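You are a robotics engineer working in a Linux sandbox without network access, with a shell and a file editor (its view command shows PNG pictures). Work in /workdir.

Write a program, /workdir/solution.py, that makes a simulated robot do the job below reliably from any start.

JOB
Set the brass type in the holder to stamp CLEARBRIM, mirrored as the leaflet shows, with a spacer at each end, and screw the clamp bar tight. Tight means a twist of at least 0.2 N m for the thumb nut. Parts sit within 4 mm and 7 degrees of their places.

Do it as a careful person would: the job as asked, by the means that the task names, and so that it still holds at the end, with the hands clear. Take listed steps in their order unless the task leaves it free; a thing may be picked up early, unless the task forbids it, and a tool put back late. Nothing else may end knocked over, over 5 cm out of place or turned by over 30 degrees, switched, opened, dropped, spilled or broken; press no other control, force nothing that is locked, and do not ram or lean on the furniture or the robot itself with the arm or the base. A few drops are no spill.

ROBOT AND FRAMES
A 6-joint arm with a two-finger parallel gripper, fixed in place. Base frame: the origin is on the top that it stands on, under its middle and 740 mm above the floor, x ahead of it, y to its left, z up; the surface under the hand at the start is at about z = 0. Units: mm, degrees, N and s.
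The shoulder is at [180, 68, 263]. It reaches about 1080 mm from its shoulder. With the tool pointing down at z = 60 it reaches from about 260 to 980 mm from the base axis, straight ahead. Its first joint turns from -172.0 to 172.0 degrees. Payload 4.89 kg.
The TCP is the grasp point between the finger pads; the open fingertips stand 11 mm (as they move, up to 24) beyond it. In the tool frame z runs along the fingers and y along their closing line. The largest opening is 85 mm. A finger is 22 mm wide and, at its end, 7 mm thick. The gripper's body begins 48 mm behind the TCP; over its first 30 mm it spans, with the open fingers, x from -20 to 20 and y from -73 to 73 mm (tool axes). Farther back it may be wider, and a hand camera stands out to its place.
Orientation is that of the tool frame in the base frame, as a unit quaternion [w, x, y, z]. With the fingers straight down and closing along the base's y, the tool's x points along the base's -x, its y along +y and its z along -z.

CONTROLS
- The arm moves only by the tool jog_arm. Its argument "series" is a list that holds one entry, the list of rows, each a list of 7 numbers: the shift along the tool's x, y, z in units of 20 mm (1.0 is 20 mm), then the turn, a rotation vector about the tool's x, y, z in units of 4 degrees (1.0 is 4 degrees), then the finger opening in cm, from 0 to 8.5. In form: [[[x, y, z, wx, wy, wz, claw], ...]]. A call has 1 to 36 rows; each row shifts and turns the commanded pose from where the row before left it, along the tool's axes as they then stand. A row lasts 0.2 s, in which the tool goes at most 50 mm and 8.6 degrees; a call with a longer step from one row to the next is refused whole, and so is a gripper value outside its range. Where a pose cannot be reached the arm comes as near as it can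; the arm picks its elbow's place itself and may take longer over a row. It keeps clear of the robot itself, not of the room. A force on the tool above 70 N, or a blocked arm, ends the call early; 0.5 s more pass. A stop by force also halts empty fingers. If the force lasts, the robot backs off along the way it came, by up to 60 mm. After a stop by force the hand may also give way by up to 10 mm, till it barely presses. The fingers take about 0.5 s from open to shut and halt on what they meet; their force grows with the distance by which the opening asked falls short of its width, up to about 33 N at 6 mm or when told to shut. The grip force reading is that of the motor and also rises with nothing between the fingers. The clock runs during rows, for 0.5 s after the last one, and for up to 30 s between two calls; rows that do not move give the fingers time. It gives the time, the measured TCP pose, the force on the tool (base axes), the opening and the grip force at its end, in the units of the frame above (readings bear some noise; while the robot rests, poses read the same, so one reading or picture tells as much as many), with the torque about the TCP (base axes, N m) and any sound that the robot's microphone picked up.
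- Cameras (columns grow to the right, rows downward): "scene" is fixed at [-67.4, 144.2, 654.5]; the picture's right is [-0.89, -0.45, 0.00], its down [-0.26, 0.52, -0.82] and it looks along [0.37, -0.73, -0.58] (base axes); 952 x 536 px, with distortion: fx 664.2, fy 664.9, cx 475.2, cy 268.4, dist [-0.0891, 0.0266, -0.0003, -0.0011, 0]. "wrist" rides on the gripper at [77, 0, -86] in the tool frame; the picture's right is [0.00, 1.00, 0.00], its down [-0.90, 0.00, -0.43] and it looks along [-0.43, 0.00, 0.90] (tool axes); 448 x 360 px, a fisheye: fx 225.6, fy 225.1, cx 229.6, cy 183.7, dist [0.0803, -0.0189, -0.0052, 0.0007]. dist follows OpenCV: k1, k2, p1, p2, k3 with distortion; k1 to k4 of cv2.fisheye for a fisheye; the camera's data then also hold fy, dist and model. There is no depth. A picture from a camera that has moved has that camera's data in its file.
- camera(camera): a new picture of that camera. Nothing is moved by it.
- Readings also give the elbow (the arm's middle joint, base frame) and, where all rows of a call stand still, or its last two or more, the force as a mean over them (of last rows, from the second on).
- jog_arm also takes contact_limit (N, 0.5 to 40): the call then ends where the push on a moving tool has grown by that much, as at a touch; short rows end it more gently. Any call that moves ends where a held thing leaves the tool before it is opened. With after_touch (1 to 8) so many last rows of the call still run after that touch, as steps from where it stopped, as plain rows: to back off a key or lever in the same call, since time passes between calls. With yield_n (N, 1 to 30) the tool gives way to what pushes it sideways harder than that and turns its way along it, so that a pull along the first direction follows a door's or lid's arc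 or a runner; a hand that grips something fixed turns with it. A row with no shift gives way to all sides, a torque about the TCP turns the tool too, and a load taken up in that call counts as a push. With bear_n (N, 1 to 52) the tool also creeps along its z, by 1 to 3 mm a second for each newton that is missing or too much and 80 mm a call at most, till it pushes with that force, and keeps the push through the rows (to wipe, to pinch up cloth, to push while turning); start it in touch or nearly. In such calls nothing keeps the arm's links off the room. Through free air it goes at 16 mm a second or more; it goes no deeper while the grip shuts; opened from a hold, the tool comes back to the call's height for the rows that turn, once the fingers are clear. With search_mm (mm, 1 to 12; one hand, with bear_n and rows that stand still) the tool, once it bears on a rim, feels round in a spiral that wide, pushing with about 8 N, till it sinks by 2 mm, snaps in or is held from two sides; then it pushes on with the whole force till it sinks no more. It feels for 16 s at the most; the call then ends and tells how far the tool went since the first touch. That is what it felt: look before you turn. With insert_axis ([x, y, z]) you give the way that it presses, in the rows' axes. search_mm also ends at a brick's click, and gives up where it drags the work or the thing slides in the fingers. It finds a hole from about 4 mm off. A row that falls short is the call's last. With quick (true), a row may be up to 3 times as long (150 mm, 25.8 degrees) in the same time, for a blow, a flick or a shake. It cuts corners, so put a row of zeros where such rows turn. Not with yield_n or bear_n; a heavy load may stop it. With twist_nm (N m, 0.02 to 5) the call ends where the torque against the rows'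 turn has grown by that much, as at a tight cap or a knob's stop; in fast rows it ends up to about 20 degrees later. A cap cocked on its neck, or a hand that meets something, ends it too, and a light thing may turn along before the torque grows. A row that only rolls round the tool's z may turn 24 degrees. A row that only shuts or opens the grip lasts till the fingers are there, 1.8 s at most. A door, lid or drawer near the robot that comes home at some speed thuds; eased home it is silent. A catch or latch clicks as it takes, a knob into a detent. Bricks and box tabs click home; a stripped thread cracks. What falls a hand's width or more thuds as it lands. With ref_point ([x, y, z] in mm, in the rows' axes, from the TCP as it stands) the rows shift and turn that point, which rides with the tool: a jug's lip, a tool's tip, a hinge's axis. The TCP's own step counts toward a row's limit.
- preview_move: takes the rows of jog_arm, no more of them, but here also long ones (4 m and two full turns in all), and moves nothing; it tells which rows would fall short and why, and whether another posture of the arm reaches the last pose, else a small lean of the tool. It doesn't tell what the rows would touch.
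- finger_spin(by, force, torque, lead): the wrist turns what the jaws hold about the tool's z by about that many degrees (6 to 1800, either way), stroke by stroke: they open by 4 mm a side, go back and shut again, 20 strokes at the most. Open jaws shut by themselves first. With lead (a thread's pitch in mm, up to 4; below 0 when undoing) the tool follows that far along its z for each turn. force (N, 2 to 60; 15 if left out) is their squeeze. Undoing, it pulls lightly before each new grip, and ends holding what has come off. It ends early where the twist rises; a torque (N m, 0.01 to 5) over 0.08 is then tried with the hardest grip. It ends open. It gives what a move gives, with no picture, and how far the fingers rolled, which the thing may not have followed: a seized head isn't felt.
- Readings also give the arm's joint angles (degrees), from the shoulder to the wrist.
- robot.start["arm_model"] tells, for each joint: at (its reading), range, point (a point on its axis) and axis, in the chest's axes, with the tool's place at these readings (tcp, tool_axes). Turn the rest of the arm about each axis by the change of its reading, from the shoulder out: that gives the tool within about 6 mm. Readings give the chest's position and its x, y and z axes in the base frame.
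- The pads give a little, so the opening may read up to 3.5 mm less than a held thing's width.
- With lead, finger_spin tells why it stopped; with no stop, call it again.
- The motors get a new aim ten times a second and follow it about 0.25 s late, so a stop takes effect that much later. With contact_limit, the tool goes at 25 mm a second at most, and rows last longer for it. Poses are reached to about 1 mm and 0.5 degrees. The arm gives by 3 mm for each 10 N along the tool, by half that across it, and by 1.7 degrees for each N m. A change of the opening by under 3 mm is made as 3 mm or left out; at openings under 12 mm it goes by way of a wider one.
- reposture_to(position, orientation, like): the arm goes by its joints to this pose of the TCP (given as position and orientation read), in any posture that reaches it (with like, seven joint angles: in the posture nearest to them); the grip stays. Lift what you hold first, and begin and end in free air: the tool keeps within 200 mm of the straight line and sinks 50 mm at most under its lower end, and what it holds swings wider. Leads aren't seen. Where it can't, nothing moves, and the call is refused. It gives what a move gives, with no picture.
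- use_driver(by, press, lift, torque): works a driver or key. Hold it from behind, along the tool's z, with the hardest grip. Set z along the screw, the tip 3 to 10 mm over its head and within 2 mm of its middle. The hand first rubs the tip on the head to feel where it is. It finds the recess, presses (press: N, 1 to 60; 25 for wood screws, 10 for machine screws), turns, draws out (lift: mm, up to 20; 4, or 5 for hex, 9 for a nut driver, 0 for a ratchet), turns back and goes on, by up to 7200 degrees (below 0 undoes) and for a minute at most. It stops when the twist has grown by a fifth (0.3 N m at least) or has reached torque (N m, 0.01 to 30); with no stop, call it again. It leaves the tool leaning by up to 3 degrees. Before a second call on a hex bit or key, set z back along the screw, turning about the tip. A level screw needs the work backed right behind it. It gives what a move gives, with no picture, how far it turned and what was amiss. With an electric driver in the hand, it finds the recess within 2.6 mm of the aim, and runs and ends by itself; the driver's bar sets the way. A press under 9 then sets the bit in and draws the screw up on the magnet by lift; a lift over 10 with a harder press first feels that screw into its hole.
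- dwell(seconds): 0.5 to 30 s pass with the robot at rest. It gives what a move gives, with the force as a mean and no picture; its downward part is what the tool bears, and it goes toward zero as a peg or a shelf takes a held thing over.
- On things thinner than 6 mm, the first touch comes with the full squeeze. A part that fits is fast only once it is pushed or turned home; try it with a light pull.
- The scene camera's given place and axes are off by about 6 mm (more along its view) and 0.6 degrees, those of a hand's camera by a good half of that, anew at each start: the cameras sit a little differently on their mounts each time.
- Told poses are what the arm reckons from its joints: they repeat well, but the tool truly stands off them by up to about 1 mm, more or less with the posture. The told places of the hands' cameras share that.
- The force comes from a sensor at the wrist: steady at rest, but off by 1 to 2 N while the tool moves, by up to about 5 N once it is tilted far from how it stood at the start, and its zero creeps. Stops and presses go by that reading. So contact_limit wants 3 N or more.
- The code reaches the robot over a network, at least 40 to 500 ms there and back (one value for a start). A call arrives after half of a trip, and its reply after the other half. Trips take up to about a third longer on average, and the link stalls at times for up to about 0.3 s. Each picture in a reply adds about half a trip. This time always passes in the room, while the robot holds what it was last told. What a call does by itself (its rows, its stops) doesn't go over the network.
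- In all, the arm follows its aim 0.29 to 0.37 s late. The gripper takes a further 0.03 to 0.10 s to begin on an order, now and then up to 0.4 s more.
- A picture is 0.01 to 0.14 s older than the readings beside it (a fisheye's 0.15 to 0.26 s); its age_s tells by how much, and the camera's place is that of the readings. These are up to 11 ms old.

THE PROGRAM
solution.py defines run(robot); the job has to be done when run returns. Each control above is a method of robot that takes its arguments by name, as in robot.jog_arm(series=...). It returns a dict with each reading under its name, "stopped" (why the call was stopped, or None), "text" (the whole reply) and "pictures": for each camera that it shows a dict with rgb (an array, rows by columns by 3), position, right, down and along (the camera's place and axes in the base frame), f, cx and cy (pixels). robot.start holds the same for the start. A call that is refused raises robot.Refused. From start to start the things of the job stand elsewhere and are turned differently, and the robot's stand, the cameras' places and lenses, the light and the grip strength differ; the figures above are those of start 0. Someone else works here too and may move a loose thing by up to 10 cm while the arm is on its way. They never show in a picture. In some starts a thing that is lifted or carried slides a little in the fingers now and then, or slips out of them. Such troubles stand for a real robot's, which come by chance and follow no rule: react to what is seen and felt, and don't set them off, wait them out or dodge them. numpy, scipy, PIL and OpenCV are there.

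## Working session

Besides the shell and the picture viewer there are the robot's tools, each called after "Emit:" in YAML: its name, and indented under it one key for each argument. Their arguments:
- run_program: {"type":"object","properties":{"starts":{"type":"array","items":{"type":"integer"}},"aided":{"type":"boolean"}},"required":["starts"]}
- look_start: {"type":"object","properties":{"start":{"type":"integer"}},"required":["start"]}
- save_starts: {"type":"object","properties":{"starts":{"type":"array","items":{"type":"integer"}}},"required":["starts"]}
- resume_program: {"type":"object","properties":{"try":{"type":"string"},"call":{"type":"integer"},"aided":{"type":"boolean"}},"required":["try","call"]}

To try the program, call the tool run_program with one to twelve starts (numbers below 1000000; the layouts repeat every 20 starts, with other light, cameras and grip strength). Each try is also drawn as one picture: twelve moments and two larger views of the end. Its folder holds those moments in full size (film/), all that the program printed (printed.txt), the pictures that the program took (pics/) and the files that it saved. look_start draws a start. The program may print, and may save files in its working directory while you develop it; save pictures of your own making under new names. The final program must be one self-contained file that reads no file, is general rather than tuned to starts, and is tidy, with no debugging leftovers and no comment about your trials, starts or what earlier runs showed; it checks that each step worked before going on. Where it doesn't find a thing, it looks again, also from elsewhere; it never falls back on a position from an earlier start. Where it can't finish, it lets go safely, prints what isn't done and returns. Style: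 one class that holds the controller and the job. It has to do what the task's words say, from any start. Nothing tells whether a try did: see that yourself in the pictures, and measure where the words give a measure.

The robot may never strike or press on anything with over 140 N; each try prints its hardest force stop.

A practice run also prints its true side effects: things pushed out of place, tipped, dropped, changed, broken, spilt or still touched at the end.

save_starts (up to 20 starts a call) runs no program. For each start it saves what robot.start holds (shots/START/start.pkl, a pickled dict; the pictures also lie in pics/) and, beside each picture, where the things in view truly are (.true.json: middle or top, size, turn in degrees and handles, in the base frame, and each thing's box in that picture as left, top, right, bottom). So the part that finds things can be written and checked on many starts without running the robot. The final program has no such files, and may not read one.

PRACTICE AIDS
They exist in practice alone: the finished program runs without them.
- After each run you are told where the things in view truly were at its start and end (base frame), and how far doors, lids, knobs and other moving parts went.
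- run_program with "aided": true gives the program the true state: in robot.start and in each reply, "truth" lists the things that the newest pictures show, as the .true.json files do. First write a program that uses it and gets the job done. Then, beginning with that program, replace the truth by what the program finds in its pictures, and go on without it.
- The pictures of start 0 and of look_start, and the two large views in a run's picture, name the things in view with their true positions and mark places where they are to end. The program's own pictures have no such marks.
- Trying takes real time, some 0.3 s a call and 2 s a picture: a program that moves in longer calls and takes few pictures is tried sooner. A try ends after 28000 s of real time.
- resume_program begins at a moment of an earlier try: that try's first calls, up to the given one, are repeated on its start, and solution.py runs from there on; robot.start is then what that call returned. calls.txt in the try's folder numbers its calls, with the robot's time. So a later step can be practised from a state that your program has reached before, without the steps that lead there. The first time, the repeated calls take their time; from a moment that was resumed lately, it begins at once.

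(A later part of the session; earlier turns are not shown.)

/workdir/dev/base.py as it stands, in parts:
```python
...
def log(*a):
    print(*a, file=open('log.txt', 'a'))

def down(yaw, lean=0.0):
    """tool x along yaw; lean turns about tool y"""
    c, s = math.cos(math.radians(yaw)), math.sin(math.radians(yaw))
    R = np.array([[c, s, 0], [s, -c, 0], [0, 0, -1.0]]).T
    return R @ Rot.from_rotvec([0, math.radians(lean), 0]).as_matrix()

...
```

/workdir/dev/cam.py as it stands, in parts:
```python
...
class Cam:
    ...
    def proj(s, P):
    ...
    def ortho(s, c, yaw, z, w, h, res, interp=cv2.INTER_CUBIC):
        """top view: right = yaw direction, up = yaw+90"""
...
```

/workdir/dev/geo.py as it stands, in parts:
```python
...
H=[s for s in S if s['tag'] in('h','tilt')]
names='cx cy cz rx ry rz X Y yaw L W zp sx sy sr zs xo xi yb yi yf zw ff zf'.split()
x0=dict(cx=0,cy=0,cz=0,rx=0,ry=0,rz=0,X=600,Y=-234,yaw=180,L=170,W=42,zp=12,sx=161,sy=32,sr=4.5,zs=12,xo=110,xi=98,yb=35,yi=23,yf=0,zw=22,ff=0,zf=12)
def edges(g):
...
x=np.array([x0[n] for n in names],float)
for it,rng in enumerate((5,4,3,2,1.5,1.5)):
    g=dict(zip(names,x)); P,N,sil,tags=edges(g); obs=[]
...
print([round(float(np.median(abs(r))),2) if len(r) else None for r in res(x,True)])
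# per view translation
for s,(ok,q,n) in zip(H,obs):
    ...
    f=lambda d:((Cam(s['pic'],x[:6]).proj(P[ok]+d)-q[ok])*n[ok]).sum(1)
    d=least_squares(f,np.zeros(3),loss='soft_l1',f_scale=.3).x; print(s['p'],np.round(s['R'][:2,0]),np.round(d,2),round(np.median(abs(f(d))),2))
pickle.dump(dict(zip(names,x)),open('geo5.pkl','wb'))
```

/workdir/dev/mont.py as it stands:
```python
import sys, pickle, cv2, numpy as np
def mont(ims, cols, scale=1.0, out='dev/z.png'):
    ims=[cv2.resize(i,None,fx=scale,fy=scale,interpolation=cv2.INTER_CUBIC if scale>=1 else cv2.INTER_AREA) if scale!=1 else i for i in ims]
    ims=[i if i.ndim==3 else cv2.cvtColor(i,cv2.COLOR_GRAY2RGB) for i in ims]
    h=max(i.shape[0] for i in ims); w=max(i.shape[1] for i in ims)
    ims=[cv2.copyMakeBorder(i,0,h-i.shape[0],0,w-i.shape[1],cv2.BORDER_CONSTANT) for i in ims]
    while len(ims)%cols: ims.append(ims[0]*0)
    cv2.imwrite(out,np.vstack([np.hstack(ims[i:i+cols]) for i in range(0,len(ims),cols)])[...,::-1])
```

```bash
cd /workdir/dev; python3 -c "
from mont import *; from cam import *
np.set_printoptions(suppress=True,precision=2,linewidth=150)
S=pickle.load(open('../runs/005_start5/shots.pkl','rb'))
a=math.atan2(.4303,.9026); M0=np.array([[0,1,0],[-math.cos(a),0,-math.sin(a)],[-math.sin(a),0,math.cos(a)]]).T
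print(math.degrees(a))
for s in S[14:70:4]:
    c=Cam(s['pic']); d=c.o-s['p']-c.M@M0.T@[77,0,-86]; r=Rot.from_matrix(c.M@M0.T@s['R'].T).as_rotvec(degrees=True)
    print(s['p'],s['R'][:,0],d,r)
for k in range(0,20,2):
    s=pickle.load(open(f'../shots/{k}/start.pkl','rb')); c=Cam(s['pictures']['wrist']); w,x,y,z=s['orientation']; R=Rot.from_quat([x,y,z,w]).as_matrix(); pc=s['pictures']['wrist']
    print(k,c.o-s['position']-c.M@M0.T@[77,0,-86],Rot.from_matrix(c.M@M0.T@R.T).as_rotvec(degrees=True),pc['f'],pc['cx'],pc['cy'],pc['rgb'].shape, s['pictures']['scene']['f'])
"
```

```text
25.488719412208837
[ 596.1 -235.3  199.5] [-1. -0.  0.] [ 0.82 -1.74 -1.39] [ 0.02 -0.01 -0.03]
[ 539.7 -240.2   64.5] [-1.  0. -0.] [ 1.17 -1.88 -0.93] [-0.05  0.25  0.09]
[ 460.1 -260.8   65.6] [-0.  1. -0.] [ 1.24 -1.67 -1.25] [0.05 0.14 0.03]
[ 560.3 -240.9  128.4] [ 1.   -0.01 -0.01] [ 0.89 -2.06 -1.27] [-0.07 -0.03  0.11]
[ 589.9 -189.6  130.3] [ 0. -1. -0.] [ 0.78 -1.62 -0.93] [-0.03 -0.08  0.07]
[ 720.7 -215.3   75.6] [-0.    0.87  0.49] [ 0.67 -1.82 -1.34] [0.11 0.07 0.  ]
[ 788.4 -374.2   62.3] [-0.5   0.87 -0.  ] [ 0.99 -1.91 -0.91] [-0.1   0.04  0.13]
[ 806.1 -108.4   62.4] [-0.5   0.87  0.  ] [ 1.06 -1.21 -1.17] [-0.02  0.03  0.18]
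[ 872.6 -371.2   62.6] [-0.5   0.86 -0.  ] [ 1.09 -1.72 -1.27] [-0.04  0.01  0.11]
[ 651.3 -207.3   61.5] [-0.5   0.87  0.  ] [ 0.99 -1.87 -0.88] [-0.01 -0.07  0.1 ]
[ 765.1 -210.8   61.8] [-0.5   0.87 -0.  ] [ 1.17 -1.78 -1.17] [-0.04  0.04  0.15]
[ 375.2 -161.2   62.2] [-0.5   0.87  0.  ] [ 1.36 -1.68 -1.31] [0.08 0.04 0.19]
[ 707.1 -121.3   59.7] [-0.5   0.87  0.  ] [ 0.99 -1.81 -1.3 ] [-0.19 -0.18  0.11]
[ 402.2 -321.    61.8] [-0.5   0.86 -0.  ] [ 1.01 -1.49 -1.24] [-0.01  0.05  0.12]
0 [ 0.5  1.8 -1. ] [ 0.   -0.    0.11] 225.6 229.6 183.7 (360, 448, 3) 664.2
2 [ 1.29  1.39 -0.92] [ 0.05 -0.06 -0.01] 225.6 229.6 183.7 (360, 448, 3) 542.1
4 [-0.83 -1.54 -0.93] [ 0.13 -0.05 -0.12] 225.6 229.6 183.7 (360, 448, 3) 521.9
6 [-0.68  2.03 -1.27] [-0.04  0.05 -0.01] 225.6 229.6 183.7 (360, 448, 3) 585.4
8 [ 2.05 -0.6  -1.15] [ 0.03 -0.04 -0.03] 225.6 229.6 183.7 (360, 448, 3) 664.2
10 [-2.04 -0.88 -1.62] [-0.1   0.09 -0.09] 225.6 229.6 183.7 (360, 448, 3) 560.8
12 [-1.12  1.15 -0.72] [-0.03  0.02  0.05] 225.6 229.6 183.7 (360, 448, 3) 618.7
14 [-0.73  1.8  -0.74] [ 0.   -0.05  0.08] 225.6 229.6 183.7 (360, 448, 3) 664.2
16 [ 1.53  0.65 -0.77] [-0.08 -0.02 -0.14] 225.6 229.6 183.7 (360, 448, 3) 589.9
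18 [ 0.03  1.83 -0.97] [-0.02 -0.02  0.05] 225.6 229.6 183.7 (360, 448, 3) 557.2
```

```bash
cd /workdir/dev; python3 - <<'EOF'
src=open('geo.py').read()
pre='''
import sys
a_=math.atan2(.4303,.9026); M0=np.array([[0,1,0],[-math.cos(a_),0,-math.sin(a_)],[-math.sin(a_),0,math.cos(a_)]]).T
off=np.mean([Cam(s['pic']).o-s['p']-Cam(s['pic']).M@M0.T@[77,0,-86] for s in S],0); print(off)
for s in S:
    c=Cam(s['pic']); p=s['pic']; mode=sys.argv[1]
    if mode=='cam': p['position']=c.o-off
    if mode=='tcp':
        p['position']=s['p']+s['R']@[77,0,-86]; p['right'],p['down'],p['along']=(s['R']@M0).T
    if mode=='mix': p['position']=s['p']+c.M@M0.T@[77,0,-86]
'''
src=src.replace("names='cx",pre+"names='cx").replace("X=600,Y=-234","X=600,Y=-231").replace("zp=12,sx=161,sy=32,sr=4.5,zs=12,xo=110,xi=98,yb=35,yi=23,yf=0,zw=22,ff=0,zf=12","zp=13.5,sx=159.7,sy=31,sr=4.5,zs=14.5,xo=107,xi=95,yb=32,yi=20.5,yf=-1.6,zw=26,ff=-1.7,zf=16").replace("(5,4,3,2,1.5,1.5)","(4,2,1.5,1.5)")
src=src.replace("    d=least_squares(f,np.zeros(3),loss='soft_l1',f_scale=.3).x; print(s['p'],np.round(s['R'][:2,0]),np.round(d,2),round(np.median(abs(f(d))),2))","    d=least_squares(f,np.zeros(3),loss='soft_l1',f_scale=.3).x; DD.append(d)").replace("# per view","DD=[]\n#")+"\nprint('median abs per-view shift',np.median(abs(np.array(DD)),0), np.percentile(abs(np.array(DD)),75,axis=0))"
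open('geo2.py','w').write(src)
EOF
for m in tcp mix cam; do echo $m; python3 geo2.py $m | grep -vE "^[012] |^\[0"; done
```

```text
tcp
[ 1.04058554 -1.76146288 -1.16417135]
3 0.24320022355409107
{'cx': 1.82, 'cy': 0.57, 'cz': 0.85, 'rx': 0.1, 'ry': 0.11, 'rz': 0.08, 'X': 599.99, 'Y': -230.81, 'yaw': 179.97, 'L': 169.24, 'W': 41.51, 'zp': 14.45, 'sx': 159.69, 'sy': 30.95, 'sr': 4.42, 'zs': 15.06, 'xo': 106.93, 'xi': 95.22, 'yb': 32.23, 'yi': 20.47, 'yf': -1.6, 'zw': 26.95, 'ff': -1.79, 'zf': 17.01}
median abs per-view shift [0.1259256  0.2110942  0.22134781] [0.26988904 0.26417794 0.48496944]
mix
[ 1.04058554 -1.76146288 -1.16417135]
3 0.24250221385340337
{'cx': 1.62, 'cy': 0.86, 'cz': 0.92, 'rx': 0.21, 'ry': 0.19, 'rz': 0.12, 'X': 600.03, 'Y': -230.88, 'yaw': 180.0, 'L': 169.53, 'W': 41.61, 'zp': 14.09, 'sx': 159.87, 'sy': 30.99, 'sr': 4.42, 'zs': 14.94, 'xo': 106.96, 'xi': 95.3, 'yb': 32.18, 'yi': 20.45, 'yf': -1.61, 'zw': 26.87, 'ff': -1.81, 'zf': 16.83}
median abs per-view shift [0.14141507 0.14242574 0.23818056] [0.26132923 0.24829954 0.28959981]
cam
[ 1.04058554 -1.76146288 -1.16417135]
3 0.21095771805625146
{'cx': 1.66, 'cy': 0.52, 'cz': 1.36, 'rx': 0.21, 'ry': 0.16, 'rz': 0.08, 'X': 599.98, 'Y': -230.8, 'yaw': 180.05, 'L': 169.43, 'W': 41.59, 'zp': 13.65, 'sx': 159.67, 'sy': 30.92, 'sr': 4.43, 'zs': 14.74, 'xo': 106.9, 'xi': 95.2, 'yb': 32.16, 'yi': 20.47, 'yf': -1.61, 'zw': 26.38, 'ff': -1.79, 'zf': 16.37}
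median abs per-view shift [0.12970115 0.10369928 0.19137225] [0.1910685  0.18133815 0.3137763 ]
```

```bash
cd /workdir/dev; cat > t3.py <<'EOF'
from mont import *; from cam import *
S=pickle.load(open('../runs/005_start5/shots.pkl','rb')); g=pickle.load(open('geo5.pkl','rb'))
corr=np.array([g[k] for k in 'cx cy cz rx ry rz'.split()]); off=np.array([1.04,-1.76,-1.16])
for s in S: s['pic']['position']=s['pic']['position']-off
T={}
for s in S:
    if 'thing' in s and 'letter' in s['tag']: T[s['tag'][7]]=s['thing']
ims=[]
for k,t in T.items():
    c=np.array(t['centre']); c[2]=23
    best=sorted(S[:37] if k=='i' else [s for s in S if s.get('thing')==t],key=lambda s:np.hypot(*(s['pic']['position']-c)[:2])+s['p'][2]*.3)[:3 if k=='i' else 2]
    im=Cam(best[1]['pic'],corr).ortho(c,t['yaw'],23,25,25,0.07)
    for d in range(-12,13,2):
        for e in range(-12,13,2): cv2.circle(im,(int(178.5+d/.07),int(178.5+e/.07)),2 if d==0 or e==0 else 1,(255,0,0),-1)
    ims.append(im)
mont(ims,5,1,'z.png')
EOF
python3 t3.py
```

```text
(no output)
```

View /workdir/dev/z.png

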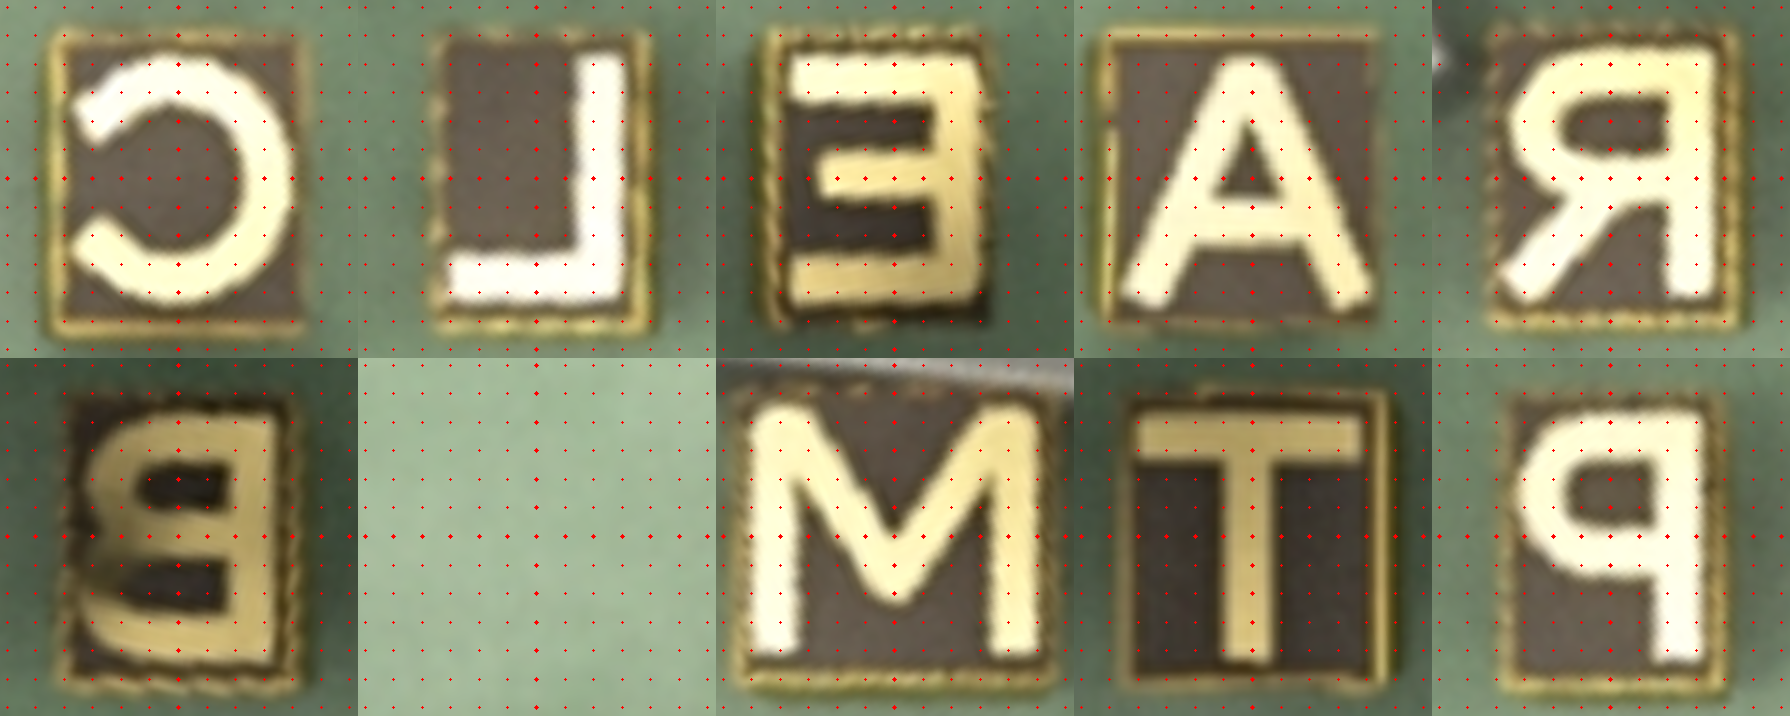

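```bash
cd /workdir/dev; cat > glyphfit.py <<'EOF'
from mont import *; from cam import *
from scipy.optimize import least_squares
from scipy.ndimage import map_coordinates
np.set_printoptions(suppress=True,precision=2,linewidth=170)
S=pickle.load(open('../runs/005_start5/shots.pkl','rb')); g=pickle.load(open('geo5.pkl','rb'))
corr=np.array([g[k] for k in 'cx cy cz rx ry rz'.split()]); off=np.array([1.04,-1.76,-1.16])
for s in S: s['pic']['position']=s['pic']['position']-off
def arc(cx,cy,rx,ry,a0,a1,n=10): 
    a=np.radians(np.linspace(a0,a1,n+1)); return list(zip(cx+rx*np.cos(a),cy+ry*np.sin(a)))
def bowl(x0,x1,top,bot,rx): return [(x0,top)]+arc(x1+rx,(top+bot)/2,rx,(top-bot)/2,90,270,8)+[(x0,bot)]
G={'c':([-.4,6.7,145],lambda p:[arc(p[0],0,p[1],7,-p[2],p[2],16)]),
'l':([4.3,-6.2],lambda p:[[(p[0],8.6),(p[0],-7),(p[1],-7)]]),
'e':([5,-6.4,-4.3],lambda p:[[(p[1],7),(p[0],7),(p[0],-7),(p[1],-7)],[(p[0],0),(p[2],0)]]),
'a':([7.2,-8.3,7,-3.2],lambda p:[[(-p[0],p[1]),(0,p[2]),(p[0],p[1])],[(-4.5,p[3]),(4.5,p[3])]]),
'r':([5.4,-5.5,0,3.6,-.5,-6.6,-7.6],lambda p:[[(p[0],-8.6)]+bowl(p[0],p[1],7,p[2],p[3]),[(p[4],p[2]),(p[5],p[6])]]),
'b':([5.4,-4.8,.3,3.4,-5.5],lambda p:[[(p[0],-7)]+bowl(p[0],p[1],7,p[2],p[3]),bowl(p[0],p[4],p[2],-7,p[3])]),
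'i':([8.6],lambda p:[[(0,-p[0]),(0,p[0])]]),
'm':([8.3,7.3,-3.2],lambda p:[[(-p[0],-8.6),(-p[0],p[1]),(0,p[2]),(p[0],p[1]),(p[0],-8.6)]]),
't':([7.9],lambda p:[[(-p[0],7),(p[0],7)],[(0,7),(0,-8.6)]]),
'p':([4.8,-4.9,-1,4],lambda p:[[(p[0],-8.6)]+bowl(p[0],p[1],7,p[2],p[3])])}
def ink(strokes,X,Y,soft=.35):
    d=np.full(X.shape,99.)
    for st in strokes:
        for i,(a,b) in enumerate(zip(st,st[1:])):
            L=math.dist(a,b); ux,uy=(b[0]-a[0])/L,(b[1]-a[1])/L; t=(X-a[0])*ux+(Y-a[1])*uy; n=(Y-a[1])*ux-(X-a[0])*uy
            d=np.minimum(d,np.maximum(abs(n)-1.6,abs(t-L/2)-L/2 if True else 0)) if False else np.minimum(d,np.maximum(abs(n)-1.6,np.maximum(-t if i==0 else np.where(t<0,np.hypot(t,n)-1.6,-9),t-L if i==len(st)-2 else np.where(t>L,np.hypot(t-L,n)-1.6,-9))))
    return 1/(1+np.exp(d/soft))
T={}
for s in S:
    if 'thing' in s and 'letter' in s['tag']: T[s['tag'][7]]=s['thing']
def world(pose,P): return P@Rot.from_euler('z',pose[2],degrees=True).as_matrix().T+[pose[0],pose[1],0]
for k,t in T.items():
    c=np.array(t['centre']); c[2]=23; w=t['size'][0]; views=[]
    for s in S[14:(37 if k=='i' else 99)]:
        cam=Cam(s['pic'],corr); uv=cam.proj(c); d=cam.o-c
        if 25<uv[1]<190 and 30<uv[0]<420 and np.hypot(*d[:2])<.62*d[2] and d[2]<140: views.append(cam)
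    X,Y=np.meshgrid(np.arange(-w/2+1.5,w/2-1.4,.4),np.arange(-9.2,9.3,.4)); P=np.stack([X,Y,X*0+23],-1).reshape(-1,3)
    gray=[v.rgb.astype(float).mean(2) for v in views]
    p0,fn=G[k]; n=len(p0)
    def res(x):
        tp=ink(fn(x[:n]),X,Y).ravel(); tp=(tp-tp.mean())/tp.std(); out=[]
        for i,v in enumerate(views):
            uv=v.proj(world(x[n+3*i:n+3*i+3],P)); I=map_coordinates(gray[i],[uv[:,1],uv[:,0]],order=1); out.append((I-I.mean())/I.std()-tp)
        return np.concatenate(out+[(x[:n]-p0)*.5])
    x=least_squares(res,np.r_[p0,np.tile([c[0],c[1],t['yaw']],len(views))],diff_step=None,x_scale=1.0).x
    r=res(x)[:-n].reshape(len(views),-1); poses=x[n:].reshape(-1,3)
    # block outline relative to the glyph
    obs=[]
    for v,pose in zip(views,poses):
        l=np.log(v.rgb.astype(float)+8); a=l[...,0]-l[...,1]; R=Rot.from_euler('z',pose[2],degrees=True).as_matrix(); o=(v.o-[pose[0],pose[1],0])@R; row=[]
        for ax,sg,half,oth in((0,1,w/2,10.5),(0,-1,w/2,10.5),(1,1,10.5,w/2),(1,-1,10.5,w/2)):
            z=20.8 if o[ax]*sg<half else 0.5
            D,U=np.meshgrid(np.arange(-3,3.01,.1),np.linspace(-.6,.6,9)*oth); Q=np.zeros(D.shape+(3,)); Q[...,ax]=sg*(half+D); Q[...,1-ax]=U; Q[...,2]=z
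            uv=v.proj(world(pose,Q)); pr=map_coordinates(a,[uv[...,1],uv[...,0]],order=1).mean(0); gr=pr[:-6]-pr[6:]; wt=np.maximum(gr-gr.max()*.6,0)
            row.append((wt@D[0,3:-3])/wt.sum() if z>1 else np.nan)
        obs.append(row)
    m=np.nanmedian(np.array(obs),0)
    print(k,len(views),'par',x[:n],'ncc',1-(r**2).mean(1).mean()/2,'pose-truth',poses.mean(0)-[c[0],c[1],t['yaw']],'sd',poses.std(0),'| edges +x -x +y -y',m)
EOF
python3 glyphfit.py 2>&1 | grep -v Warn
```

```text
  m=np.nanmedian(np.array(obs),0)
c 4 par [ -0.74   6.82 149.43] ncc 0.9845928770058422 pose-truth [-0.13 -0.03  0.43] sd [0.16 0.17 0.35] | edges +x -x +y -y [0.39 0.17 0.55 0.38]
l 2 par [ 4.44 -6.09] ncc 0.9917650429971618 pose-truth [-0.09 -0.12 -0.5 ] sd [0.09 0.07 0.01] | edges +x -x +y -y [ nan 0.53 0.34 0.31]
e 2 par [ 5.41 -6.18 -4.19] ncc 0.9446985820224651 pose-truth [-1.06  0.3   1.1 ] sd [0.03 0.09 0.25] | edges +x -x +y -y [0.8   nan 0.32 0.21]
a 2 par [ 7.44 -7.46  9.01 -1.94] ncc 0.98240444741373 pose-truth [-0.95 -0.18  0.18] sd [0.09 0.05 0.01] | edges +x -x +y -y [ 0.13   nan  1.46 -0.39]
r 4 par [ 5.84 -5.17 -0.63  4.82  0.62 -6.47 -8.23] ncc 0.9851535402557235 pose-truth [ 0.17 -0.61 -0.09] sd [0.17 0.11 0.11] | edges +x -x +y -y [0.92 0.45 0.45 0.39]
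b 4 par [ 5.44 -4.53  0.3   4.14 -5.49] ncc 0.931406740376095 pose-truth [0.05 0.08 0.02] sd [0.15 0.21 0.26] | edges +x -x +y -y [0.27 0.37 0.23 0.58]
i 2 par [8.54] ncc 0.9883087779342925 pose-truth [-0.14 -0.44 -0.34] sd [0.03 0.19 0.58] | edges +x -x +y -y [-0.12   nan  0.14  0.79]
m 6 par [ 8.44  9.28 -2.9 ] ncc 0.9590295316336951 pose-truth [-0.07  0.12 -0.1 ] sd [0.21 0.26 0.13] | edges +x -x +y -y [ 0.4   0.26  1.17 -0.47]
t 4 par [7.73] ncc 0.9823601888709018 pose-truth [-0.04 -0.06  0.07] sd [0.22 0.08 0.13] | edges +x -x +y -y [-0.01  0.38  0.17  0.35]
p 7 par [ 4.81 -4.88 -1.15  4.12] ncc 0.9785501479635521 pose-truth [-0.03  0.02 -0.02] sd [0.17 0.23 0.21] | edges +x -x +y -y [0.22 0.12 0.16 0.38]
```

```bash
cd /workdir/dev; cat > p1_head.py <<'EOF'
"""Sets the brass type for a word in the hot foil holder and screws the clamp bar down.

Units are mm, degrees and N. A pose is [x, y, z of the foot, yaw] in the base frame.
The holder's own x runs to the right as seen from its open front, its y towards its back wall.
"""
import itertools
import math
from types import SimpleNamespace as Record

import cv2
import numpy as np
from scipy.ndimage import map_coordinates, maximum_filter
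from scipy.optimize import least_squares
from scipy.spatial.transform import Rotation

WORD = "CLEARBRIM"

# Holder, in its own frame.
PLATE_HALF, PLATE_TOP = (169.5, 41.6), 14.0
SLOT_END, SLOT_BACK, SLOT_FRONT, SLOT_FLOOR = 94.7, 20.1, -1.8, 17.8
WALL_END, WALL_BACK, WALL_TOP = 107.0, 32.2, 27.0
STUD_X, STUD_Y, STUD_TOP = 128.8, -15.0, 38.0

# Width, depth and height of the loose things.
TYPE_WIDTH = dict(A=20, B=17, C=18, E=16, I=12, L=15, M=23, P=16, R=17, T=19)
SIZE = {letter: (width, 21.0, 23.0) for letter, width in TYPE_WIDTH.items()}
SIZE.update(spacer=(16.0, 21.0, 19.0), nut=(25.6, 25.6, 13.0), bar=(297.0, 26.0, 12.0))

# Hand and arm. The "tip" is the point between the ends of the nearly shut fingers.
TIP, FINGER_HALF = 24.0, 11.0
LENS_AT = np.array([77.0, 0.0, -85.0])
ARM_LENGTH, WRIST_LINK, WRIST_TO_TIP, WRIST_RANGE = 806.0, 100.0, 266.0, 170.0
UP = np.array([0.0, 0.0, 1.0])


def arc(x, y, rx, ry, start, end, steps=8):
    angles = np.radians(np.linspace(start, end, steps + 1))
    return list(zip(x + rx * np.cos(angles), y + ry * np.sin(angles)))


def bowl(stem, reach, top, bottom, rx):
    """The belly of a mirrored B, P or R."""
    return [(stem, top), *arc(reach + rx, (top + bottom) / 2, rx, (top - bottom) / 2, 90, 270), (stem, bottom)]


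# Centre lines of the mirrored letters, as they stand in the holder.
STROKES = {
    "A": [[(-7.4, -8.3), (-0.45, 7), (0.45, 7), (7.4, -8.3)], [(-4.5, -2.9), (4.5, -2.9)]],
    "B": [[(5.5, -7), *bowl(5.5, -4.5, 7, 0.3, 4.1)], bowl(5.5, -5.5, 0.3, -7, 4.1)],
    "C": [arc(-0.8, 0, 6.8, 7, -149, 149, 16)],
    "E": [[(-6.6, 7), (5, 7), (5, -7), (-6.6, -7)], [(5, 0), (-4.6, 0)]],
    "I": [[(0, -8.6), (0, 8.6)]],
    "L": [[(4.5, 8.6), (4.5, -7), (-6.1, -7)]],
    "M": [[(-8.4, -8.6), (-8.4, 7.1), (-7.6, 7.1), (0, -3.4), (7.6, 7.1), (8.4, 7.1), (8.4, -8.6)]],
    "P": [[(4.8, -8.6), *bowl(4.8, -4.9, 7, -1.1, 4.1)]],
    "R": [[(5.5, -8.6), *bowl(5.5, -5.4, 7, -0.6, 4.5)], [(0.3, -0.6), (-6.5, -7.9)]],
    "T": [[(-7.8, 7), (7.8, 7)], [(0, 7), (0, -8.6)]],
}


# ---------------------------------------------------------------- geometry

def wrap(angle, period=360.0):
    return (angle + period / 2) % period - period / 2


def spin(yaw):
    c, s = math.cos(math.radians(yaw)), math.sin(math.radians(yaw))
    return np.array([[c, -s, 0.0], [s, c, 0.0], [0.0, 0.0, 1.0]])


def turn(degrees):
    """Matrix of a rotation vector."""
    return Rotation.from_rotvec(degrees, degrees=True).as_matrix()


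def turn_between(first, second):
    """Rotation vector that leads from the first axes to the second, in the first ones."""
    return Rotation.from_matrix(first.T @ second).as_rotvec(degrees=True)


def pointing_down(yaw):
    """Tool axes with the fingers down and the camera on the side of the given yaw."""
    return spin(yaw) @ np.diag([1.0, -1.0, -1.0])


def yaw_of(axes):
    return math.degrees(math.atan2(axes[0, 1], -axes[1, 1]))


def to_base(pose, points):
    return np.asarray(points, float) @ spin(pose[3]).T + pose[:3]


def to_local(pose, points):
    return (np.asarray(points, float) - pose[:3]) @ spin(pose[3])


def grid(half_x, half_y, step, z=0.0):
    """Level points around the origin, with x along the columns and y along the rows."""
    nx, ny = int(half_x / step), int(half_y / step)
    x, y = np.meshgrid(np.arange(-nx, nx + 1) * step, np.arange(-ny, ny + 1) * step)
    return np.stack([x, y, np.full(x.shape, float(z))], -1)


def within(points, half_x, y_from, y_to):
    return (abs(points[..., 0]) <= half_x) & (points[..., 1] >= y_from) & (points[..., 1] <= y_to)


# ---------------------------------------------------------------- cameras

def read_picture(picture):
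    left, _, right = np.linalg.svd(np.array([picture["right"], picture["down"], picture["along"]], float).T)
    return Record(rgb=np.asarray(picture["rgb"], np.float32), origin=np.array(picture["position"], float),
                  axes=left @ right, focal=np.array([picture["f"], picture.get("fy", picture["f"])]),
                  centre=np.array([picture["cx"], picture["cy"]]), dist=np.array(picture.get("dist", [0.0] * 5)),
                  fisheye=picture.get("model") == "fisheye", tip=None)


def changed(record, **fields):
    return Record(**{**vars(record), **fields})


def remounted(view, mount):
    """The view with its camera shifted and turned along its own axes."""
    return changed(view, origin=view.origin + view.axes @ mount[:3], axes=view.axes @ turn(mount[3:]))


def project(view, points):
    q = (points - view.origin) @ view.axes
    k = view.dist
    if view.fisheye:
        radius = np.hypot(q[..., 0], q[..., 1]) + 1e-9
        angle = np.arctan2(radius, q[..., 2])
        s = angle ** 2
        flat = q[..., :2] * (angle * (1 + s * (k[0] + s * (k[1] + s * (k[2] + s * k[3])))) / radius)[..., None]
    else:
        x, y = np.moveaxis(np.clip(q[..., :2] / np.maximum(q[..., 2:], 1.0), -1.3, 1.3), -1, 0)
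        s = x * x + y * y
        gain = 1 + s * (k[0] + s * (k[1] + s * k[4]))
        flat = np.stack([x * gain + 2 * k[2] * x * y + k[3] * (s + 2 * x * x),
                         y * gain + 2 * k[3] * x * y + k[2] * (s + 2 * y * y)], -1)
    return flat * view.focal + view.centre


def in_sight(view, points):
    """Which points lie in the picture and are not hidden by the hand."""
    pixels = project(view, points)
    seen = (pixels > 3).all(-1) & (pixels < np.array(view.rgb.shape[1::-1]) - 4).all(-1)
    if view.tip is None:
        return seen
    lens = (view.origin - view.tip) @ view.tool
    ray = (points - view.origin) @ view.tool
    inward = np.maximum(-ray[..., 0], 1e-6)
    last = np.minimum(np.minimum((lens[0] + FINGER_HALF) / inward, (1.5 - lens[2]) / np.maximum(ray[..., 2], 1e-6)), 1)
    fingers = (lens[0] - last * inward < FINGER_HALF + 1.5) & (abs(lens[1] + last * ray[..., 1]) > view.gap / 2 - 1)
    inside = np.linalg.norm((pixels - view.centre) / view.focal, axis=-1) < 1.1
    return seen & inside & ~fingers & (inward < 1.5 * ray[..., 2])


def colours_at(view, pixels):
    rows_columns = [pixels[..., 1], pixels[..., 0]]
    return np.stack([map_coordinates(view.rgb[..., c], rows_columns, order=1, mode="nearest") for c in range(3)], -1)


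def tones(view, points):
    """Brightness, redness and blueness at the points, as logarithms relative to the green bench."""
    logs = np.log(colours_at(view, project(view, points)) + 8)
    logs -= bench_colour(view)
    return logs.mean(-1), logs[..., 0] - logs[..., 1], logs[..., 2] - logs[..., 1]


def bench_colour(view):
    logs = np.log(view.rgb[::4, ::4].reshape(-1, 3) + 8)
    green = logs[:, 1] - logs[:, [0, 2]].max(1)
    return np.median(logs[green >= np.percentile(green, 85)], 0)


# ---------------------------------------------------------------- outlines

def line(start, end, count, outer_only=False):
    """Points on an edge, each with its direction; the body lies to the left of it.

    An outer_only edge is used only where the side under it faces away from the camera.
    """
    start, end = np.array(start, float), np.array(end, float)
    along = (end - start) / np.linalg.norm(end - start)
    return [[*(start + (end - start) * (i + 0.5) / count), *along, outer_only] for i in range(count)]


def circle(x, y, z, radius, count, outer_only=False):
    return [[x + radius * math.cos(a), y + radius * math.sin(a), z, -math.sin(a), math.cos(a), 0, outer_only]
            for a in np.arange(count) * 2 * math.pi / count]


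def rectangle(half_x, half_y, z, count_x, count_y, outer_only=False):
    x, y = half_x - 1.5, half_y - 1.5
    return (line((-x, -half_y, z), (x, -half_y, z), count_x, outer_only)
            + line((half_x, -y, z), (half_x, y, z), count_y, outer_only)
            + line((x, half_y, z), (-x, half_y, z), count_x, outer_only)
            + line((-half_x, y, z), (-half_x, -y, z), count_y, outer_only))


def holder_outline():
    (x, y), plate, wall = PLATE_HALF, PLATE_TOP - 0.35, WALL_TOP - 0.6
    rows = line((-x, -y, plate), (x, -y, plate), 28, True)
    rows += line((WALL_END - 4, WALL_BACK, wall), (4 - WALL_END, WALL_BACK, wall), 20, True)
    rows += line((-90, SLOT_BACK + 0.35, wall), (90, SLOT_BACK + 0.35, wall), 20)
    rows += line((-85, SLOT_FRONT, SLOT_FLOOR - 1.4), (85, SLOT_FRONT, SLOT_FLOOR - 1.4), 16)
    for side in (-1, 1):
        rows += line((side * x, -side * (y - 4), plate), (side * x, side * (y - 4), plate), 10, True)
        rows += line((side * 143 + 22, y, plate), (side * 143 - 22, y, plate), 6, True)
        rows += line((side * WALL_END, 15 - 13 * side, wall), (side * WALL_END, 15 + 13 * side, wall), 8, True)
        rows += line((side * (SLOT_END + 0.5), 2, wall), (side * (SLOT_END + 0.5), 17, wall), 8)
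        for screw_y in (-31, 31):
            rows += circle(side * 159.7, screw_y, PLATE_TOP + 0.7, 4.4, 12)
    return rows


OUTLINE = {
    "holder": np.array(holder_outline()),
    "bar": np.array(rectangle(148.4, 12.9, 11.8, 50, 8, True)
                    + circle(-STUD_X, 0, 12, 3.6, 16) + circle(STUD_X, 0, 12, 3.6, 16)),
    "nut": np.array(circle(0, 0, 13, 12.6, 32) + circle(0, 0, 13, 3.1, 12)),
    "spacer": np.array(rectangle(8, 10.5, 19, 8, 10)),
}


def find_edges(view, outline, pose, reach):
    """Looks for the outline's edges up to reach pixels from where the pose puts them."""
    points, along = to_base(pose, outline[:, :3]), outline[:, 3:6] @ spin(pose[3]).T
    side_shows = ((view.origin - points) * np.cross(along, UP)).sum(1) > 0
    usable = in_sight(view, points) & ~(side_shows & (outline[:, 6] > 0))
    pixels = project(view, points[usable])
    tangent = project(view, points[usable] + 0.5 * along[usable]) - pixels
    tangent /= np.linalg.norm(tangent, axis=1, keepdims=True)
    normal = tangent[:, ::-1] * [-1, 1]
    steps = np.arange(-reach - 0.75, reach + 0.76, 0.25)
    across = pixels[:, None] + normal[:, None] * steps[:, None]
    profile = sum(colours_at(view, across + k * tangent[:, None]) for k in (-0.8, 0, 0.8)) / 3
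    slope = np.linalg.norm(profile[:, 6:] - profile[:, :-6], axis=-1)
    steps, rows = steps[3:-3], np.arange(len(pixels))
    peaks = (slope[:, 1:-1] >= slope[:, :-2]) & (slope[:, 1:-1] > slope[:, 2:])
    merit = peaks * slope[:, 1:-1] * np.exp(-(steps[1:-1] / reach) ** 2)
    best = merit.argmax(1) + 1
    before, top, after = (slope[rows, best + k] for k in (-1, 0, 1))
    offset = steps[best] + np.clip(0.125 * (after - before) / (2 * top - before - after + 1e-9), -0.25, 0.25)
    found = peaks.any(1) & (top > 5 + 0.05 * profile.mean((1, 2)))
    return Record(points=outline[usable, :3][found], pixels=(pixels + normal * offset[:, None])[found],
                  normal=normal[found], sought=len(pixels))


def edge_errors(view, edges, pose):
    return ((project(view, to_base(pose, edges.points)) - edges.pixels) * edges.normal).sum(1)


def fit_outline(views, outline, pose, reaches=(4, 2.5, 1.5), z_play=0.01):
    """Moves the pose onto the edges in the views; also gives the share of the edges that agree."""
    first = np.array(pose, float)
    for reach in reaches:
        edges = [find_edges(view, outline, pose, reach) for view in views]
        anchor = np.array([*pose[:2], first[2], pose[3]])

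        def errors(step):
            misses = [edge_errors(view, found, anchor + step) for view, found in zip(views, edges)]
            return np.concatenate([*misses, step * [0.02, 0.02, 0, 0.02], np.full(16, 0.2 * step[2] / z_play)])

        result = least_squares(errors, np.zeros(4), loss="cauchy", f_scale=0.25 * reach, max_nfev=20)
        pose = anchor + result.x
    return pose, np.sum(abs(result.fun[:-20]) < 0.7) / max(sum(found.sought for found in edges), 12)


# ---------------------------------------------------------------- searching

def holder_pattern(step):
    points = grid(PLATE_HALF[0] + 20, PLATE_HALF[1] + 20, step)
    plate = within(points, PLATE_HALF[0], -PLATE_HALF[1], PLATE_HALF[1])
    dark = 0.45 * within(points, WALL_END, SLOT_FRONT, WALL_BACK) + 0.55 * within(points, SLOT_END, SLOT_FRONT, SLOT_BACK)
    return np.dstack([plate, dark]).astype(np.float32)


def holder_features(view, points):
    light, red, blue = tones(view, points)
    grey = np.clip(np.minimum(red, blue) / 0.18, 0, 1)
    around = cv2.GaussianBlur(light * grey, None, 7) / (cv2.GaussianBlur(grey, None, 7) + 0.05)
    return np.dstack([grey, grey * np.clip(1.5 * (around - light) + 0.2, 0, 1)])


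def bar_pattern(step):
    return within(grid(170, 30, step), 148.5, -13, 13).astype(np.float32)


def bar_features(view, points):
    _, red, blue = tones(view, points)
    return np.clip((blue - red - 0.2) / 0.4, 0, 1)[..., None]


def search_pattern(view, features, pattern, middle, radius, step, yaws):
    """Best match of a pattern in the view as seen from above, at the height of middle: (score, pose)."""
    points = grid(radius, radius, step) + middle
    image = (features(view, points) * in_sight(view, points)[..., None]).astype(np.float32)
    half, best = (len(points) - 1) / 2, (-1.0, None)
    for yaw in yaws:
        turned = cv2.warpAffine(image, cv2.getRotationMatrix2D((half, half), yaw, 1), image.shape[:2])
        turned += np.indices(turned.shape).sum(0) % 2 * np.float32(0.1)
        _, score, _, corner = cv2.minMaxLoc(cv2.matchTemplate(turned, pattern, cv2.TM_CCOEFF_NORMED))
        if score > best[0]:
            at = (np.array(corner) + (np.array(pattern.shape[1::-1]) - 1) / 2 - half) * step
            best = score, np.array([*to_base([*middle, yaw], [*at, 0])[:2], 0.0, yaw])
    return best


def search_holder(view, middle, radius, step, yaws):
    return search_pattern(view, holder_features, holder_pattern(step), [*middle[:2], SLOT_FLOOR], radius, step, yaws)


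def search_bar(view, middle, radius, z=0.0):
    score, pose = search_pattern(view, bar_features, bar_pattern(3), [*middle[:2], z + 10], radius, 3, range(0, 180, 3))
    return score, pose + [0, 0, z, 0]

EOF
cat > t4.py <<'EOF'
import pickle, json, time
exec(open('p1_head.py').read())
np.set_printoptions(suppress=True,precision=1,linewidth=170)
for k in range(20):
    s=pickle.load(open(f'../shots/{k}/start.pkl','rb')); v=read_picture(s['pictures']['scene']); t=time.time()
    mid=v.origin-v.axes[:,2]*v.origin[2]/v.axes[2,2]
    sc,p=search_holder(v,mid,700,4,range(0,360,4))
    sb,pb=search_bar(v,p,520)
    tb=[t for t in json.load(open(f'../shots/{k}/pics/000_scene.true.json'))['things'] if t['name']=='clamp bar']
    print(k,mid,round(sc,2),p,'| bar',round(sb,2),pb,tb and (tb[0]['centre'],tb[0]['yaw']%180),round(time.time()-t,1))
EOF
python3 t4.py
```

```text
0 [ 348.8 -678.3    0. ] 0.85 [ 234.2 -606.3    0.   272. ] | bar 0.9 [  56.7 -672.3    0.    81. ] ([54.0, -659.0, 6.0], 82.0) 2.1
1 [ 666.4 -166.8    0. ] 0.89 [ 558.4 -242.8    0.   180. ] | bar 0.97 [543. -52.   0. 171.] ([535.0, -38.0, 6.0], 171.0) 2.1
2 [ 684.5 -154.2    0. ] 0.83 [ 592.5 -242.2    0.   180. ] | bar 0.95 [700.6  -2.    0.   18. ] ([706.0, 10.0, 6.0], 18.0) 2.2
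3 [ 405.5 -595.2    0. ] 0.92 [ 269.7 -592.     0.   136. ] | bar 0.95 [ 394.6 -380.5    0.   141. ] ([388.0, -377.0, 6.0], 142.0) 2.0
4 [ 73.8 731.1   0. ] 0.89 [130.5 597.    0.  272. ] | bar 0.91 [-36.2 541.4   0.   81. ] ([-36.0, 544.0, 6.0], 82.0) 2.2
5 [ 682.  -175.9    0. ] 0.92 [ 602.  -227.9    0.   180. ] | bar 0.91 [596.8  26.5   0.  129. ] ([595.0, 25.0, 6.0], 130.0) 2.2
6 [ 357.5 -642.     0. ] 0.9 [ 271.8 -592.6    0.   136. ] | bar 0.86 [ 408.6 -423.3    0.   153. ] ([397.0, -415.0, 6.0], 154.0) 1.5
7 [ 289.5 -444.2    0. ] 0.87 [ 269.7 -565.     0.   272. ] | bar 0.95 [  80.9 -566.4    0.   108. ] ([88.0, -556.0, 6.0], 108.0) 1.5
8 [ 671.5 -153.8    0. ] 0.89 [ 587.5 -229.8    0.   180. ] | bar 0.91 [545.8 -23.8   0.    9. ] ([557.0, -21.0, 6.0], 8.0) 1.7
9 [ 610.8 -164.6    0. ] 0.9 [ 554.8 -176.6    0.   180. ] | bar 0.9 [439.7  36.    0.  171. ] ([435.0, 33.0, 6.0], 172.0) 1.7
10 [ 662.2 -130.9    0. ] 0.92 [ 610.2 -198.9    0.   180. ] | bar 0.81 [ 316.2 -528.9    0.     0. ] ([596.0, 74.0, 6.0], 17.0) 1.3
11 [ 582.5 -186.3    0. ] 0.87 [ 566.5 -234.3    0.   180. ] | bar 0.91 [518.9 -17.1   0.  171. ] ([500.0, -10.0, 6.0], 170.0) 1.3
12 [ 506.7 -316.4    0. ] 0.9 [ 570.7 -260.4    0.   180. ] | bar 0.91 [478.8 -59.1   0.   12. ] ([461.0, -75.0, 6.0], 11.0) 1.6
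13 [ 533.7 -276.4    0. ] 0.89 [ 505.7 -284.4    0.   180. ] | bar 0.8 [377.8 -65.    0.  159. ] ([370.0, -59.0, 6.0], 159.0) 1.8
14 [ 528.9 -204.6    0. ] 0.54 [  86.7 -877.1    0.   184. ] | bar 0.59 [ 298.7 -555.3    0.   171. ] ([576.0, 7.0, 6.0], 143.0) 1.9
15 [ 715.4 -201.5    0. ] 0.89 [ 595.4 -229.5    0.   180. ] | bar 0.93 [659.6 -49.3   0.  174. ] ([662.0, -50.0, 6.0], 173.0) 1.7
16 [ 541.8 -186.     0. ] 0.9 [ 541.8 -186.     0.   180. ] | bar 0.93 [546.2  27.7   0.  174. ] ([554.0, 34.0, 6.0], 175.0) 1.6
17 [742.4 -99.3   0. ] 0.88 [ 598.4 -187.3    0.   180. ] | bar 0.93 [437.2  33.5   0.   33. ] ([439.0, 42.0, 6.0], 32.0) 1.6
18 [ 625.4 -207.6    0. ] 0.89 [ 601.4 -243.6    0.   180. ] | bar 0.93 [479.3 -24.4   0.  168. ] ([479.0, -13.0, 6.0], 169.0) 2.1
19 [ 589.7 -267.1    0. ] 0.9 [ 553.7 -283.1    0.   180. ] | bar 0.97 [ 553.7 -111.1    0.   174. ] ([551.0, -108.0, 6.0], 174.0) 2.2
```

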